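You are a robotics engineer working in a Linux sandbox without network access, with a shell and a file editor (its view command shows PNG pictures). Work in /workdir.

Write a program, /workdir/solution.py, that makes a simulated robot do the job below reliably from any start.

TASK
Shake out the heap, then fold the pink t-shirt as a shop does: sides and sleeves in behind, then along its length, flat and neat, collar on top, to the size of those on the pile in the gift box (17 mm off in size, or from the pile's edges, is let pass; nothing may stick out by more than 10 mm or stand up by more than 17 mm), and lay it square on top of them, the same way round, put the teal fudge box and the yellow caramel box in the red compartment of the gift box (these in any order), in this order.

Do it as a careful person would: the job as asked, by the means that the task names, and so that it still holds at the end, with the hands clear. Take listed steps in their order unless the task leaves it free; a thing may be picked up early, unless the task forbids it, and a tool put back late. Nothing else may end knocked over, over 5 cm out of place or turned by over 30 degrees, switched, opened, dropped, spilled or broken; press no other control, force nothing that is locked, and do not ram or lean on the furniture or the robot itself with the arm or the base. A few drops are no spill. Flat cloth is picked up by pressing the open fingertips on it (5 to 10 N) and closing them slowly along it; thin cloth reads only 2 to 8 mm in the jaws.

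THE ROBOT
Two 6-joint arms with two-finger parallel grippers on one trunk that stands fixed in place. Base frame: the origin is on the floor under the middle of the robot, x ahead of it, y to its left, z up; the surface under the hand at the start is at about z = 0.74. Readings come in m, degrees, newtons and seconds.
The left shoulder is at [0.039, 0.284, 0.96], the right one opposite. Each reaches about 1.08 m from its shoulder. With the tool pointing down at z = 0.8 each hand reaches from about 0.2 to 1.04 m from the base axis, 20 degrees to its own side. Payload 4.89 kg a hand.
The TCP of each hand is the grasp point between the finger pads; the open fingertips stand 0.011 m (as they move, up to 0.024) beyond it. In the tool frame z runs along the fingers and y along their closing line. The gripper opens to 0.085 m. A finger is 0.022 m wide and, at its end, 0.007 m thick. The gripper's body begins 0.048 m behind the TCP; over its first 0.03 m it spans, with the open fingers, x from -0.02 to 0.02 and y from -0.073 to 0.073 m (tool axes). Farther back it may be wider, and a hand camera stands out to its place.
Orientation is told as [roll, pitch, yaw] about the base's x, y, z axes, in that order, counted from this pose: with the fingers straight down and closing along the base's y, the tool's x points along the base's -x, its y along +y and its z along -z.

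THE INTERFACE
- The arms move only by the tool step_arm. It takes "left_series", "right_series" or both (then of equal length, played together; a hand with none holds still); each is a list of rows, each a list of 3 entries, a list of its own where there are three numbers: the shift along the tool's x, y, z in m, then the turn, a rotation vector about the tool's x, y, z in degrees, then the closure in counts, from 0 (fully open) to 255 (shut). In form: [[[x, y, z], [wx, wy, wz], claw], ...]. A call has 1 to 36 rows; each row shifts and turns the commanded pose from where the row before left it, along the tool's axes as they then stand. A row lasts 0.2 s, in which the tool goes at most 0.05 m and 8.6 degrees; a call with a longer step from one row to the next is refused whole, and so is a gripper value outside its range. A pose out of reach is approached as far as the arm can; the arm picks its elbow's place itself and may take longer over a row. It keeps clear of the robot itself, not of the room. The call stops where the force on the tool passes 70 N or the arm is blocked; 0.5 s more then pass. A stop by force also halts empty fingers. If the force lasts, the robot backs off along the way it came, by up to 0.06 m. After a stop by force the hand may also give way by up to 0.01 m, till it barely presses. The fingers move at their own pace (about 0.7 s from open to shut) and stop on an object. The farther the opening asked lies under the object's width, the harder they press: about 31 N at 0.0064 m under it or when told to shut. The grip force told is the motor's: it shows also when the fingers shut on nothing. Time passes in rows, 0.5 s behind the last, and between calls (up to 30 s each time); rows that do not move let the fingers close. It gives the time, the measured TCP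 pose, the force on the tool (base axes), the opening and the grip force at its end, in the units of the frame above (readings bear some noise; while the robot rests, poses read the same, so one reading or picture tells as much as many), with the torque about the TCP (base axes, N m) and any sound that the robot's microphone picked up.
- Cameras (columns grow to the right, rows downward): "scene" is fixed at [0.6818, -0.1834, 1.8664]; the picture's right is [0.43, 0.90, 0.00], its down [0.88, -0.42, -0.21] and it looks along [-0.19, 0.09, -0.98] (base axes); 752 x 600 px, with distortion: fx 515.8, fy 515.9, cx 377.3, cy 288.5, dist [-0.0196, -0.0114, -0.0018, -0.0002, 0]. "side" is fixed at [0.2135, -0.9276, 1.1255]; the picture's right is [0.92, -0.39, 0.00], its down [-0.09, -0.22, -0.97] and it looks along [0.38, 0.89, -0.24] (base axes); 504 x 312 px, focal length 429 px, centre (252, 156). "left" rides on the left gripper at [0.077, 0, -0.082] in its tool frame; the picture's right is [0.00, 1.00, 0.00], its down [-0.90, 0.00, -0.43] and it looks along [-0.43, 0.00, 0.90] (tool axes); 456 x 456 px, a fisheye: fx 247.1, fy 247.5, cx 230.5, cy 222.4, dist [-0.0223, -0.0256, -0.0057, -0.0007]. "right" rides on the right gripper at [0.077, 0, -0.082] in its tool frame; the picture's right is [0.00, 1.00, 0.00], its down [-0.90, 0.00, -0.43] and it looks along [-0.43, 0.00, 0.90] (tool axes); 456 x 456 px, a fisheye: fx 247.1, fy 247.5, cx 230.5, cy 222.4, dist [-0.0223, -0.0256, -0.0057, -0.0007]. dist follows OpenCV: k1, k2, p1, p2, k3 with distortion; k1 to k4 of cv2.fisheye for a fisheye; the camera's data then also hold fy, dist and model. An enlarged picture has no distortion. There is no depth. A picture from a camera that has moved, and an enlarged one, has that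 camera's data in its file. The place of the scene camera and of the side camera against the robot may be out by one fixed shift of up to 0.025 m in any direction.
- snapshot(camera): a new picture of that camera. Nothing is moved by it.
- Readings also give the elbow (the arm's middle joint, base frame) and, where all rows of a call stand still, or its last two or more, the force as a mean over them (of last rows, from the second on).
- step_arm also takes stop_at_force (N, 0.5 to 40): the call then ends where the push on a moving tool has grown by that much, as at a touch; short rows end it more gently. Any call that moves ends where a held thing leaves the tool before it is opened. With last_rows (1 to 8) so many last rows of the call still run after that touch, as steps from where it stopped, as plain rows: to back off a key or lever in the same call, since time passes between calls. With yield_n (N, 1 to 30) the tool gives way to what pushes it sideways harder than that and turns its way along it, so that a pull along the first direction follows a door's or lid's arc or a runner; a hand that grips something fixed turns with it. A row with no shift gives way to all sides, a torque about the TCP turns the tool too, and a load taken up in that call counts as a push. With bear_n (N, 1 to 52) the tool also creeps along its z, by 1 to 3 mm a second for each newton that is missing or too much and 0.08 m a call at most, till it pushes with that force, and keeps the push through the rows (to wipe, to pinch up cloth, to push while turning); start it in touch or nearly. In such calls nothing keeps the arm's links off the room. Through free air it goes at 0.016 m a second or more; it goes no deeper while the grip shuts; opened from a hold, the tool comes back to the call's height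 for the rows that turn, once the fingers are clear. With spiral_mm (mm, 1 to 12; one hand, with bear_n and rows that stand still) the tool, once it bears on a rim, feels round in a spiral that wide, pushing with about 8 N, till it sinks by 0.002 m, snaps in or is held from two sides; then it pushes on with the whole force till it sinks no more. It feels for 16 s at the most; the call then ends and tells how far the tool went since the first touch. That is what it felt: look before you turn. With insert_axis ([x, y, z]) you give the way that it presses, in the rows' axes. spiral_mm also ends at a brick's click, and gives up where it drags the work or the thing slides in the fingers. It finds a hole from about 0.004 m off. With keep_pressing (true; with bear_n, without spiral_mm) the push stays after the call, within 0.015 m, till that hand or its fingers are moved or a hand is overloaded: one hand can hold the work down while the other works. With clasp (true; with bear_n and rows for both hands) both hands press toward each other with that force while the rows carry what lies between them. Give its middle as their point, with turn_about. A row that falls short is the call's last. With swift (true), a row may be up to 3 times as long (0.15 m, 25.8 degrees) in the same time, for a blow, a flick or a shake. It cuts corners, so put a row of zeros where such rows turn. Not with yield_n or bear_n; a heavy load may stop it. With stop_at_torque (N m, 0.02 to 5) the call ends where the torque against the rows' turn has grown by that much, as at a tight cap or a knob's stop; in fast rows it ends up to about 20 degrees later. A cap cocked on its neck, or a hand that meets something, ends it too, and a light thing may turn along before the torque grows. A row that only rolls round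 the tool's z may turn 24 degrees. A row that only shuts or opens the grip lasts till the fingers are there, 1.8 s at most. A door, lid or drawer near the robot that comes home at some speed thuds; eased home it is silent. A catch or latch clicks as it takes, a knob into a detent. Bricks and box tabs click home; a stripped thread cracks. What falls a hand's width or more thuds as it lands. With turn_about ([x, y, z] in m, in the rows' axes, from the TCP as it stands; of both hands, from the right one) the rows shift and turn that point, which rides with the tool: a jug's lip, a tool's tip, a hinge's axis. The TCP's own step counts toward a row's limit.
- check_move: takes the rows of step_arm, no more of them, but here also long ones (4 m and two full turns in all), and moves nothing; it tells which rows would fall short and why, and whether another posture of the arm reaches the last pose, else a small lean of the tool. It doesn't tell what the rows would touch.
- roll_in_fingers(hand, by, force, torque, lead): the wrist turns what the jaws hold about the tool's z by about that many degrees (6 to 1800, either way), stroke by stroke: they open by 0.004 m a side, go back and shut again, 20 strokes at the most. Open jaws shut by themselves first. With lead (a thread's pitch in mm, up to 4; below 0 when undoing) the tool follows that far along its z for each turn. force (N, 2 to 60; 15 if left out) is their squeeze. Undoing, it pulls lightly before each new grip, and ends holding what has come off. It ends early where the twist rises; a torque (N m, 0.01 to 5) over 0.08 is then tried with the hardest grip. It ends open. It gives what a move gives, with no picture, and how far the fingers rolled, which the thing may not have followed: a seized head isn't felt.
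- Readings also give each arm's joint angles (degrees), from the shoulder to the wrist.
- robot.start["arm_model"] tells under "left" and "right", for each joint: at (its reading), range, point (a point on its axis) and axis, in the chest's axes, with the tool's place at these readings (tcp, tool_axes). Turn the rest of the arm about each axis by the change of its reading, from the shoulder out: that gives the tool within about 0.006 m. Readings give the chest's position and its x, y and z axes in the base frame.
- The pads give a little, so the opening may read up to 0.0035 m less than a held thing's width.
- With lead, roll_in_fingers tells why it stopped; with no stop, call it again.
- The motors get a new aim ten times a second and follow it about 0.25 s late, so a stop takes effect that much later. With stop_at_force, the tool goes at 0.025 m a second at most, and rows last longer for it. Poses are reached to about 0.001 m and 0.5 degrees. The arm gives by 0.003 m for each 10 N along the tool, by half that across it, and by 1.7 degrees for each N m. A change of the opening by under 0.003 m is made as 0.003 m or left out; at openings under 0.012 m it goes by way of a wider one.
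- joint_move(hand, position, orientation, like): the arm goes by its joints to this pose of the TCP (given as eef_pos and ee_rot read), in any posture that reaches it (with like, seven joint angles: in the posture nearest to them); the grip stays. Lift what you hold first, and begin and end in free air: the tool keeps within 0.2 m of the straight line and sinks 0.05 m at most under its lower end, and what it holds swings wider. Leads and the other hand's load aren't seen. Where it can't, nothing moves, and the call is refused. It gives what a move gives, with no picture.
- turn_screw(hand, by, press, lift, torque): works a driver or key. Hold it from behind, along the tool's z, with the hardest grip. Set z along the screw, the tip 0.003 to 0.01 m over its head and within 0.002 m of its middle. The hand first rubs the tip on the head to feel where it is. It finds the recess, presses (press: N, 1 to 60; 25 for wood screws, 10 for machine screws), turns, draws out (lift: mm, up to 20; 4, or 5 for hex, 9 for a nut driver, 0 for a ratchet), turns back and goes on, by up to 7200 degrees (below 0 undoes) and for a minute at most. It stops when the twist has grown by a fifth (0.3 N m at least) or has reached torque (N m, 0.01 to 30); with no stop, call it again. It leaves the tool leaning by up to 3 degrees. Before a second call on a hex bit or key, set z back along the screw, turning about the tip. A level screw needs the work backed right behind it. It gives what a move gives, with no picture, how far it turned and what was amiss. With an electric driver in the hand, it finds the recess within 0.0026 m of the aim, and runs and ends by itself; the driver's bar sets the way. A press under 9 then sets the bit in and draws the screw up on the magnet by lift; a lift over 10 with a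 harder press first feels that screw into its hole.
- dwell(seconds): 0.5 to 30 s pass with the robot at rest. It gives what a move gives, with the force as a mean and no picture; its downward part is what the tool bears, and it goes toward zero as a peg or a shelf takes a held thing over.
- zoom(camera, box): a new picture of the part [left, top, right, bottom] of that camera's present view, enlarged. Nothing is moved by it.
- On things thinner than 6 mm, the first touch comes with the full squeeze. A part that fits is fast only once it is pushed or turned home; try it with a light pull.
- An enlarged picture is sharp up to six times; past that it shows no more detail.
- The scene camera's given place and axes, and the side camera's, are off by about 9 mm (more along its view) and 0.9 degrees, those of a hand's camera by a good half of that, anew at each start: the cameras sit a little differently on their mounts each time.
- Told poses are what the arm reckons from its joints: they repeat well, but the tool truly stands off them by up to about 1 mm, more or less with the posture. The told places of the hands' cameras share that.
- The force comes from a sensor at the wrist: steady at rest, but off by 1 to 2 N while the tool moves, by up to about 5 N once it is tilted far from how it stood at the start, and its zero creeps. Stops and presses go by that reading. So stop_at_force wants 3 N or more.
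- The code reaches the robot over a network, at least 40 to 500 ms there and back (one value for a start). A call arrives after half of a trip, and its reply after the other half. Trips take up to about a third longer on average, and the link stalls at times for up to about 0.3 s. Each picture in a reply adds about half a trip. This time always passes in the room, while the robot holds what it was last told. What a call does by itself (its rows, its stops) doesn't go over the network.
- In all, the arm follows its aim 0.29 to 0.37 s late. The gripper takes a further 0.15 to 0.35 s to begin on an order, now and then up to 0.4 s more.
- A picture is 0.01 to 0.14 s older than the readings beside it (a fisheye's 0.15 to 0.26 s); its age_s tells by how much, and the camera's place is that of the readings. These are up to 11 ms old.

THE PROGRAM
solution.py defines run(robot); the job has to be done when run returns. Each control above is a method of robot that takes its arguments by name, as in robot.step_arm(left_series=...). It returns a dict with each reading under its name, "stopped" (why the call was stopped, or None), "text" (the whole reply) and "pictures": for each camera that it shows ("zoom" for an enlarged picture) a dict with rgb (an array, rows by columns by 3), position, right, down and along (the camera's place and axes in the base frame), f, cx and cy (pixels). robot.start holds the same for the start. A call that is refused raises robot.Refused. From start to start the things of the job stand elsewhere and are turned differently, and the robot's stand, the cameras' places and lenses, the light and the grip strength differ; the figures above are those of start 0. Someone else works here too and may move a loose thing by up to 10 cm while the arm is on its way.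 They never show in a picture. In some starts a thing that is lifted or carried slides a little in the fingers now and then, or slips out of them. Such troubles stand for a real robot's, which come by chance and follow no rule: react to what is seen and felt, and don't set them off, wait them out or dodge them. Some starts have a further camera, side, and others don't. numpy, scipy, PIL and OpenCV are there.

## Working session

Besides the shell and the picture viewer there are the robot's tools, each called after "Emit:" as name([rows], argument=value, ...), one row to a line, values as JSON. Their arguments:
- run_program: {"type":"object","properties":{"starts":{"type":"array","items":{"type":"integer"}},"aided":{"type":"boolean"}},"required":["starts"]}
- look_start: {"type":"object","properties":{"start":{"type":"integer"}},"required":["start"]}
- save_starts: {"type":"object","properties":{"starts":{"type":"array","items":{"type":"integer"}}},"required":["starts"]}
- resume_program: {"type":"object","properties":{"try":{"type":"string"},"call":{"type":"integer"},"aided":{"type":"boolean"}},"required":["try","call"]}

Start 0 reads:
time: 0.0
left_eef_pos: [0.641, 0.1964, 1.0757]
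left_ee_rot: [0.0, 0.0, 0.0]
left_ft_force: [0.0, 0.0, 0.0]
left_moment: [0.0, 0.0, 0.0]
left_opening: 0.0852
left_grasp_force: 0.0
left_joint angles: [8.6, 16.3, 0.0, 81.1, 97.3, 90.0, 8.6]
left_elbow: [0.1769, 0.3951, 1.368]
right_eef_pos: [0.5186, -0.2127, 1.0523]
right_ee_rot: [0.0, 0.0, 0.0]
right_ft_force: [0.0, 0.0, 0.0]
right_moment: [0.0, 0.0, 0.0]
right_opening: 0.0852
right_grasp_force: 0.0
right_joint angles: [8.9, 0.5, 0.0, 102.9, 103.4, 90.0, 8.9]
right_elbow: [0.0632, -0.4121, 1.3849]
chest position: [-0.0, 0.0, 0.9601]
chest axes: [[1.0, 0.0, 0.0], [0.0, 1.0, 0.0], [0.0, 0.0, 1.0]]
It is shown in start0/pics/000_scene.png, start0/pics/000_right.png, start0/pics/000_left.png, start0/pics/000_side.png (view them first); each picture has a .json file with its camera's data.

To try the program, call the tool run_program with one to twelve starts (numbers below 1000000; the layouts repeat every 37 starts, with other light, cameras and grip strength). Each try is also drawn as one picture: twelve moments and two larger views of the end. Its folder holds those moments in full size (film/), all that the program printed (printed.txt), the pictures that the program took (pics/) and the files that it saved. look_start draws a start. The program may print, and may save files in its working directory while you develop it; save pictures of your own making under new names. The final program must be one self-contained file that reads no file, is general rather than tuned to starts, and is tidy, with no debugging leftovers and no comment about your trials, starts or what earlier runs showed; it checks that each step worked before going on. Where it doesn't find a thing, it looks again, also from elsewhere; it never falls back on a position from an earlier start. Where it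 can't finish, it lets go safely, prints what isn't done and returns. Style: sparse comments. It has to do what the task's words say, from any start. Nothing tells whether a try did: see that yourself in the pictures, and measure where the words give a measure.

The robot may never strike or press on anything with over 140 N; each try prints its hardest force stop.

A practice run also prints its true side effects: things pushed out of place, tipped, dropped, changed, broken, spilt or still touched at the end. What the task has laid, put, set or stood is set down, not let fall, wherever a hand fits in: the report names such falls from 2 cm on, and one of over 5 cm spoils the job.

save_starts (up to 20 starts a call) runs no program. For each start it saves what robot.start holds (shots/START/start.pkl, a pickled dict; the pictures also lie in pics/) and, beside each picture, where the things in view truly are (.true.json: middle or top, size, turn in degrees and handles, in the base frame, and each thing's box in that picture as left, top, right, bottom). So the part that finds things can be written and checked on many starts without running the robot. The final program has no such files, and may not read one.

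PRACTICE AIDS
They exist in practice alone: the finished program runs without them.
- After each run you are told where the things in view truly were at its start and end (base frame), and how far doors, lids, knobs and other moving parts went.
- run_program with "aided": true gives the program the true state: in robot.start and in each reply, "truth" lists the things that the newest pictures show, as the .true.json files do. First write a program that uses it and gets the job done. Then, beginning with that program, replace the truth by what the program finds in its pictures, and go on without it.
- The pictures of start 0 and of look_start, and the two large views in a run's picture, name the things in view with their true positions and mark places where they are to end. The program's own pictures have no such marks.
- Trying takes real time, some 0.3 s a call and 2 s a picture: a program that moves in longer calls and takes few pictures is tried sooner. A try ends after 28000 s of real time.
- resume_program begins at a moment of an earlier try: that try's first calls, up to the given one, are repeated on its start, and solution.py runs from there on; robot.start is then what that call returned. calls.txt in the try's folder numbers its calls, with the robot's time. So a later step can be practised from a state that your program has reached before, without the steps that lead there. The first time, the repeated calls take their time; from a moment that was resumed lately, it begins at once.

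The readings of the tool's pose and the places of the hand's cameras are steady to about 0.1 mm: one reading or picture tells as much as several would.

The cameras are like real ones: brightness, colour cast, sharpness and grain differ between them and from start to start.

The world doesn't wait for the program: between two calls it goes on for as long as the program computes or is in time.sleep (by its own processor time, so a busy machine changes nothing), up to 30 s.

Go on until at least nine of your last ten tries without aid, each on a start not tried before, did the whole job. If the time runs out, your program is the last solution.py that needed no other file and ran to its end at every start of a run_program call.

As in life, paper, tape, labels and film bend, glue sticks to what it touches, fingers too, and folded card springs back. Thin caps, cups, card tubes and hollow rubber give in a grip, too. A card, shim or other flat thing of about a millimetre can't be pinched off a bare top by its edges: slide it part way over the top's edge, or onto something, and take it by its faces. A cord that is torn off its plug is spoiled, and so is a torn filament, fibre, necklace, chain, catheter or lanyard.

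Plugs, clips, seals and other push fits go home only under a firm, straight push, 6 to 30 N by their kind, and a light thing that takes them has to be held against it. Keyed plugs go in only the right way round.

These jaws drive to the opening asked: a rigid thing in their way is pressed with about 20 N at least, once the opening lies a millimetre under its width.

```bash
cd /workdir; ls -laR . | head -50; cat start0/pics/*.json; nproc; free -g; python3 -c "import sys; print(sys.version)"; pip list 2>/dev/null
```

```text
.:
total 16
drwxr-xr-x  4 agent agent 4096 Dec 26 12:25 .
drwxr-xr-x 22 root  root  4096 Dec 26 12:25 ..
drwxr-xr-x  2 agent agent 4096 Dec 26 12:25 pics
drwxr-xr-x  3 agent agent 4096 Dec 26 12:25 start0

./pics:
total 8
drwxr-xr-x 2 agent agent 4096 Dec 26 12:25 .
drwxr-xr-x 4 agent agent 4096 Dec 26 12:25 ..

./start0:
total 12
drwxr-xr-x 3 agent agent 4096 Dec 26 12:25 .
drwxr-xr-x 4 agent agent 4096 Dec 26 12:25 ..
drwxr-xr-x 2 agent agent 4096 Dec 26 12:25 pics

./start0/pics:
total 1452
drwxr-xr-x 2 agent agent   4096 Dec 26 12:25 .
drwxr-xr-x 3 agent agent   4096 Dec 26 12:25 ..
-rw-r--r-- 1 agent agent    274 Jan  1  1970 000_left.json
-rw-r--r-- 1 agent agent 317019 Jan  1  1970 000_left.png
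-rw-r--r-- 1 agent agent    273 Jan  1  1970 000_right.json
-rw-r--r-- 1 agent agent 277760 Jan  1  1970 000_right.png
-rw-r--r-- 1 agent agent    277 Jan  1  1970 000_scene.json
-rw-r--r-- 1 agent agent 625571 Jan  1  1970 000_scene.png
-rw-r--r-- 1 agent agent    198 Jan  1  1970 000_side.json
-rw-r--r-- 1 agent agent 233905 Jan  1  1970 000_side.png
{"position": [0.5631, 0.1974, 1.156], "right": [0.0002, 1.0, -0.0009], "down": [0.9033, 0.0002, 0.4291], "along": [0.4291, -0.0009, -0.9033], "f": 247.1, "cx": 230.5, "cy": 222.4, "fy": 247.5, "dist": [-0.0223, -0.0256, -0.0057, -0.0007], "model": "fisheye", "age_s": 0.242}{"position": [0.4419, -0.2129, 1.134], "right": [-0.0, 1.0, -0.0009], "down": [0.9031, 0.0004, 0.4295], "along": [0.4295, -0.0008, -0.9031], "f": 247.1, "cx": 230.5, "cy": 222.4, "fy": 247.5, "dist": [-0.0223, -0.0256, -0.0057, -0.0007], "model": "fisheye", "age_s": 0.192}{"position": [0.6818, -0.1834, 1.8664], "right": [0.4303, 0.9027, 0.0], "down": [0.8827, -0.4208, -0.2093], "along": [-0.189, 0.0901, -0.9778], "f": 515.8, "cx": 377.3, "cy": 288.5, "fy": 515.9, "dist": [-0.0196, -0.0114, -0.0018, -0.0002, 0], "model": "radial", "age_s": 0.07}{"position": [0.2135, -0.9276, 1.1255], "right": [0.9201, -0.3916, 0.0], "down": [-0.0926, -0.2176, -0.9716], "along": [0.3805, 0.894, -0.2365], "f": 428.6, "cx": 252.0, "cy": 156.0, "age_s": 0.088}2
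               total        used        free      shared  buff/cache   available
Mem:               3           0           3           0           0           3
Swap:              0           0           0
3.13.15 (main, Aug  5 2026, 12:25:43) [GCC 15.3.0]
```

View /workdir/start0/pics/000_scene.png

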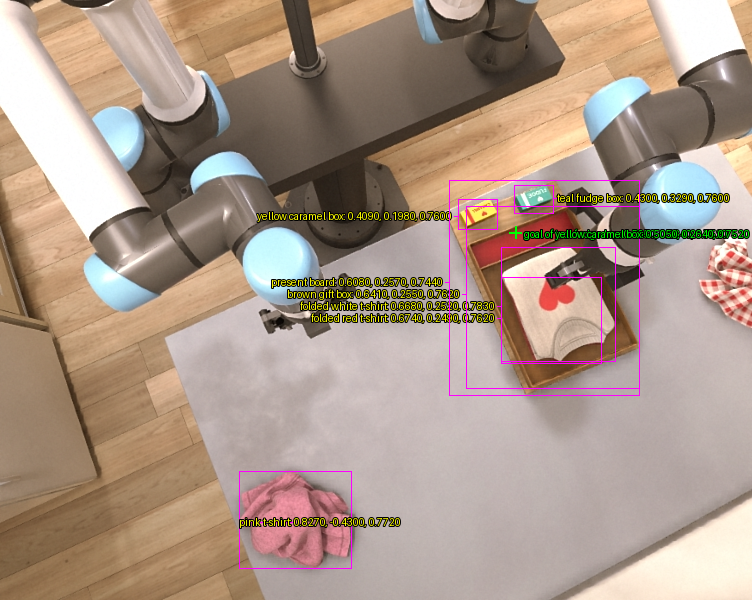

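View /workdir/start0/pics/000_right.png

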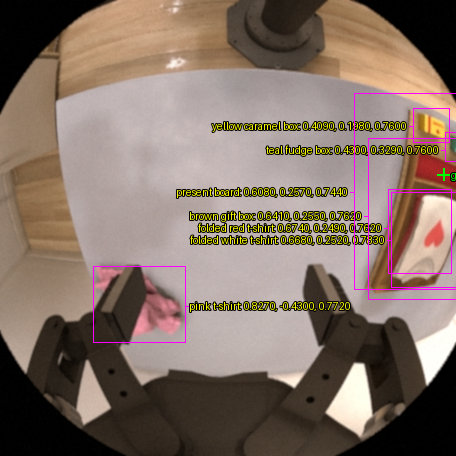

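View /workdir/start0/pics/000_left.png

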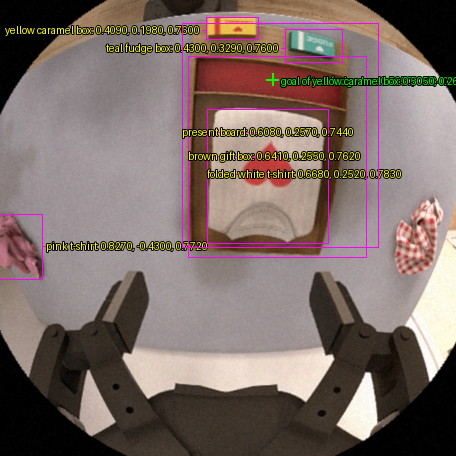

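View /workdir/start0/pics/000_side.png

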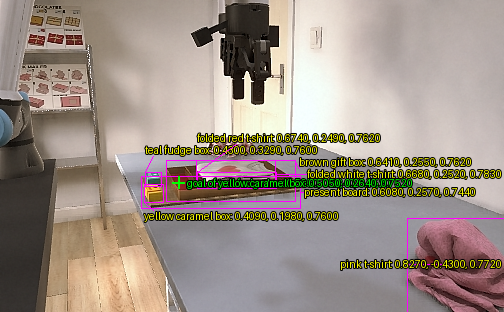

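Emit:
save_starts(starts=[0,1,2,3,4,5,6,7,8,9,10,11,12,13,14,15,16,17,18,19])

```text
shots/0: start.pkl, pics/000_scene.true.json, pics/000_right.true.json, pics/000_left.true.json, pics/000_side.true.json
shots/1: start.pkl, pics/000_scene.true.json, pics/000_right.true.json, pics/000_left.true.json, pics/000_side.true.json
shots/2: start.pkl, pics/000_scene.true.json, pics/000_right.true.json, pics/000_left.true.json, pics/000_side.true.json
shots/3: start.pkl, pics/000_scene.true.json, pics/000_right.true.json, pics/000_left.true.json, pics/000_side.true.json
shots/4: start.pkl, pics/000_scene.true.json, pics/000_right.true.json, pics/000_left.true.json, pics/000_side.true.json
shots/5: start.pkl, pics/000_scene.true.json, pics/000_right.true.json, pics/000_left.true.json, pics/000_side.true.json
shots/6: start.pkl, pics/000_scene.true.json, pics/000_right.true.json, pics/000_left.true.json, pics/000_side.true.json
shots/7: start.pkl, pics/000_scene.true.json, pics/000_right.true.json, pics/000_left.true.json, pics/000_side.true.json
shots/8: start.pkl, pics/000_scene.true.json, pics/000_right.true.json, pics/000_left.true.json, pics/000_side.true.json
shots/9: start.pkl, pics/000_scene.true.json, pics/000_right.true.json, pics/000_left.true.json, pics/000_side.true.json
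shots/10: start.pkl, pics/000_scene.true.json, pics/000_right.true.json, pics/000_left.true.json, pics/000_side.true.json
shots/11: start.pkl, pics/000_scene.true.json, pics/000_right.true.json, pics/000_left.true.json, pics/000_side.true.json
shots/12: start.pkl, pics/000_scene.true.json, pics/000_right.true.json, pics/000_left.true.json, pics/000_side.true.json
shots/13: start.pkl, pics/000_scene.true.json, pics/000_right.true.json, pics/000_left.true.json, pics/000_side.true.json
shots/14: start.pkl, pics/000_scene.true.json, pics/000_right.true.json, pics/000_left.true.json, pics/000_side.true.json
shots/15: start.pkl, pics/000_scene.true.json, pics/000_right.true.json, pics/000_left.true.json, pics/000_side.true.json
shots/16: start.pkl, pics/000_scene.true.json, pics/000_right.true.json, pics/000_left.true.json, pics/000_side.true.json
shots/17: start.pkl, pics/000_scene.true.json, pics/000_right.true.json, pics/000_left.true.json, pics/000_side.true.json
shots/18: start.pkl, pics/000_scene.true.json, pics/000_right.true.json, pics/000_left.true.json, pics/000_side.true.json
shots/19: start.pkl, pics/000_scene.true.json, pics/000_right.true.json, pics/000_left.true.json, pics/000_side.true.json
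```

```bash
cd /workdir; ls shots/0 shots/0/pics; cat shots/0/pics/000_scene.true.json; python3 -c "
import pickle
s=pickle.load(open('shots/0/start.pkl','rb'))
for k,v in s.items():
    if k=='pictures':
        for c,p in v.items():
            print(c,{a:(b.shape if hasattr(b,'shape') and b.ndim>1 else b) for a,b in p.items()})
    else: print(k,v)
"
python3 -c "
import numpy, scipy, cv2, PIL; print(numpy.__version__, scipy.__version__, cv2.__version__, PIL.__version__)"
python3 -c "import matplotlib" ; python3 -c "import torch"; python3 -c "import sklearn"; python3 -c "import numba"; python3 -c "import mujoco"; which gcc g++ cc clang
```

```text
shots/0:
pics
start.pkl

shots/0/pics:
000_left.json
000_left.png
000_left.true.json
000_right.json
000_right.png
000_right.true.json
000_scene.json
000_scene.png
000_scene.true.json
000_side.json
000_side.png
000_side.true.json
{"time_s": 0.0, "things": [{"name": "pink t-shirt", "centre": [0.827, -0.43, 0.772], "corners": [[0.738, -0.514, 0.743], [0.79, -0.537, 0.744], [0.938, -0.367, 0.748], [0.858, -0.326, 0.742]], "top_z": 0.851, "own_corners": [[0.842, -0.508, 0.741], [0.825, -0.437, 0.741], [0.919, -0.368, 0.741], [0.758, -0.495, 0.741]], "lies_open": 0.21, "neck": [0.839, -0.344, 0.745], "box": [239, 471, 351, 568]}, {"name": "teal fudge box", "centre": [0.43, 0.329, 0.76], "size": [0.075, 0.036, 0.024], "yaw": -94.0, "tilt": 0, "foot_top_z": [0.748, 0.772], "box": [514, 185, 553, 213]}, {"name": "red compartment of the gift box", "top": [0.505, 0.264, 0.752], "size": [0.242, 0.056], "yaw": -94.0}, {"name": "yellow caramel box", "centre": [0.409, 0.198, 0.76], "size": [0.075, 0.036, 0.024], "yaw": -90.0, "tilt": 0, "foot_top_z": [0.748, 0.772], "box": [458, 199, 497, 229]}, {"name": "folded white t-shirt", "centre":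 [0.668, 0.252, 0.783], "size": [0.189, 0.229, 0.021], "yaw": -93.0, "tilt": 0, "foot_top_z": [0.773, 0.794], "box": [501, 247, 615, 361]}, {"name": "folded red t-shirt", "centre": [0.674, 0.249, 0.762], "size": [0.189, 0.229, 0.021], "yaw": -94.0, "tilt": 0, "foot_top_z": [0.75, 0.774], "box": [501, 277, 601, 363]}, {"name": "brown gift box", "centre": [0.641, 0.255, 0.762], "size": [0.25, 0.335, 0.028], "yaw": -94.0, "tilt": 0, "foot_top_z": [0.748, 0.776], "box": [466, 206, 639, 388]}, {"name": "present board", "centre": [0.608, 0.257, 0.744], "size": [0.27, 0.42, 0.008], "yaw": -94.0, "tilt": 0, "foot_top_z": [0.74, 0.748], "box": [449, 180, 639, 395]}]}stopped None
text time: 0.0
left_eef_pos: [0.641, 0.1964, 1.0757]
left_ee_rot: [0.0, 0.0, 0.0]
left_ft_force: [0.0, 0.0, 0.0]
left_moment: [0.0, 0.0, 0.0]
left_opening: 0.0852
left_grasp_force: 0.0
left_joint angles: [8.6, 16.3, 0.0, 81.1, 97.3, 90.0, 8.6]
left_elbow: [0.1769, 0.3951, 1.368]
right_eef_pos: [0.5186, -0.2127, 1.0523]
right_ee_rot: [0.0, 0.0, 0.0]
right_ft_force: [0.0, 0.0, 0.0]
right_moment: [0.0, 0.0, 0.0]
right_opening: 0.0852
right_grasp_force: 0.0
right_joint angles: [8.9, 0.5, 0.0, 102.9, 103.4, 90.0, 8.9]
right_elbow: [0.0632, -0.4121, 1.3849]
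chest position: [-0.0, 0.0, 0.9601]
chest axes: [[1.0, 0.0, 0.0], [0.0, 1.0, 0.0], [0.0, 0.0, 1.0]]
time 0.0
left_eef_pos [0.641, 0.1964, 1.0757]
left_ee_rot [0.0, 0.0, 0.0]
left_ft_force [0.0, 0.0, 0.0]
left_moment [0.0, 0.0, 0.0]
left_opening 0.0852
left_grasp_force 0.0
left_joint angles [8.6, 16.3, 0.0, 81.1, 97.3, 90.0, 8.6]
left_elbow [0.1769, 0.3951, 1.368]
right_eef_pos [0.5186, -0.2127, 1.0523]
right_ee_rot [0.0, 0.0, 0.0]
right_ft_force [0.0, 0.0, 0.0]
right_moment [0.0, 0.0, 0.0]
right_opening 0.0852
right_grasp_force 0.0
right_joint angles [8.9, 0.5, 0.0, 102.9, 103.4, 90.0, 8.9]
right_elbow [0.0632, -0.4121, 1.3849]
chest position [-0.0, 0.0, 0.9601]
chest axes [[1.0, 0.0, 0.0], [0.0, 1.0, 0.0], [0.0, 0.0, 1.0]]
scene {'position': array([ 0.6818, -0.1834,  1.8664]), 'right': array([0.4303, 0.9027, 0.    ]), 'down': array([ 0.8827, -0.4208, -0.2093]), 'along': array([-0.189 ,  0.0901, -0.9778]), 'f': 515.8, 'cx': 377.3, 'cy': 288.5, 'fy': 515.9, 'dist': array([-0.0196, -0.0114, -0.0018, -0.0002,  0.    ]), 'model': 'radial', 'age_s': 0.07, 'rgb': (600, 752, 3)}
right {'position': array([ 0.4419, -0.2129,  1.134 ]), 'right': array([-0.e+00,  1.e+00, -9.e-04]), 'down': array([9.031e-01, 4.000e-04, 4.295e-01]), 'along': array([ 4.295e-01, -8.000e-04, -9.031e-01]), 'f': 247.1, 'cx': 230.5, 'cy': 222.4, 'fy': 247.5, 'dist': array([-0.0223, -0.0256, -0.0057, -0.0007]), 'model': 'fisheye', 'age_s': 0.192, 'rgb': (456, 456, 3)}
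left {'position': array([0.5631, 0.1974, 1.156 ]), 'right': array([ 2.e-04,  1.e+00, -9.e-04]), 'down': array([9.033e-01, 2.000e-04, 4.291e-01]), 'along': array([ 4.291e-01, -9.000e-04, -9.033e-01]), 'f': 247.1, 'cx': 230.5, 'cy': 222.4, 'fy': 247.5, 'dist': array([-0.0223, -0.0256, -0.0057, -0.0007]), 'model': 'fisheye', 'age_s': 0.242, 'rgb': (456, 456, 3)}
side {'position': array([ 0.2135, -0.9276,  1.1255]), 'right': array([ 0.9201, -0.3916,  0.    ]), 'down': array([-0.0926, -0.2176, -0.9716]), 'along': array([ 0.3805,  0.894 , -0.2365]), 'f': 428.6, 'cx': 252.0, 'cy': 156.0, 'age_s': 0.088, 'rgb': (312, 504, 3)}
arm_model {'left': {'at': [8.62, 16.3, 0.0, 81.07, 97.34, 90.0, 8.61], 'range': [[-170.0, 170.0], [-95.0, 112.0], [0.0, 0.0], [2.0, 164.0], [-66.0, 273.0], [-170.0, 170.0], [-175.0, 175.0]], 'point': [[0.06, 0.42, 0.0], [0.0393, 0.2836, 0.0], [0.0393, 0.2836, 0.0], [0.1769, 0.3952, 0.4079], [0.5612, 0.337, 0.3577], [0.5422, 0.2114, 0.3577], [0.641, 0.1964, 0.2576]], 'axis': [[0.0, 0.0, -1.0], [0.1498, 0.9887, 0.0], [0.0, 0.0, 0.0], [0.1498, 0.9887, 0.0], [-0.1498, -0.9887, 0.0], [0.9887, -0.1498, -0.0005], [0.0005, -0.0001, 1.0]], 'slides': [False, False, False, False, False, False, False], 'tcp': [0.641, 0.1965, 0.1156], 'tool_axes': [[-1.0, 0.0001, 0.0005], [0.0001, 1.0, 0.0001], [-0.0005, 0.0001, -1.0]]}, 'right': {'at': [8.9, 0.51, 0.0, 102.86, 103.37, 90.0, 8.9], 'range': [[-170.0, 170.0], [-95.0, 112.0], [0.0, 0.0], [2.0, 164.0], [-66.0, 273.0], [-170.0, 170.0], [-175.0, 175.0]], 'point': [[0.06, -0.42, 0.0], [0.0387, -0.2837, 0.0], [0.0387, -0.2837, 0.0], [0.0627, -0.4125, 0.425], [0.4395, -0.3535, 0.3343], [0.4198, -0.228, 0.3343], [0.5186, -0.2126, 0.2343]], 'axis': [[0.0, 0.0, 1.0], [-0.1547, 0.988, 0.0], [0.0, 0.0, 0.0], [-0.1547, 0.988, 0.0], [0.1547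, -0.988, 0.0], [-0.988, -0.1547, 0.0001], [0.0, 0.0, -1.0]], 'slides': [False, False, False, False, False, False, False], 'tcp': [0.5186, -0.2126, 0.0923], 'tool_axes': [[-1.0, 0.0, 0.0], [0.0, 1.0, 0.0], [0.0, 0.0, -1.0]]}}
2.3.5 1.16.1 4.12.0 12.3.0Traceback (most recent call last):
  File "<string>", line 1, in <module>
    import matplotlib
ModuleNotFoundError: No module named 'matplotlib'
Traceback (most recent call last):
  File "<string>", line 1, in <module>
    import torch
ModuleNotFoundError: No module named 'torch'
Traceback (most recent call last):
  File "<string>", line 1, in <module>
    import sklearn
ModuleNotFoundError: No module named 'sklearn'
Traceback (most recent call last):
  File "<string>", line 1, in <module>
    import numba
ModuleNotFoundError: No module named 'numba'
which: no gcc in (/usr/local/sbin:/usr/local/bin:/usr/sbin:/usr/bin:/sbin:/bin)
which: no g++ in (/usr/local/sbin:/usr/local/bin:/usr/sbin:/usr/bin:/sbin:/bin)
which: no cc in (/usr/local/sbin:/usr/local/bin:/usr/sbin:/usr/bin:/sbin:/bin)
which: no clang in (/usr/local/sbin:/usr/local/bin:/usr/sbin:/usr/bin:/sbin:/bin)
```

```bash
cd /workdir; mkdir -p dev; python3 -c "
import cv2, numpy as np
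for g in range(0,20,6):
    ims=[]
    for i in range(g,min(g+6,20)):
        im=cv2.imread(f'shots/{i}/pics/000_scene.png'); cv2.putText(im,str(i),(10,40),0,1.3,(0,0,255),3); ims.append(cv2.resize(im,(640,510)))
    while len(ims)<6: ims.append(ims[0]*0)
    cv2.imwrite(f'dev/m{g}.jpg',np.vstack([np.hstack(ims[:3]),np.hstack(ims[3:])]))
"
```

```text
(no output)
```

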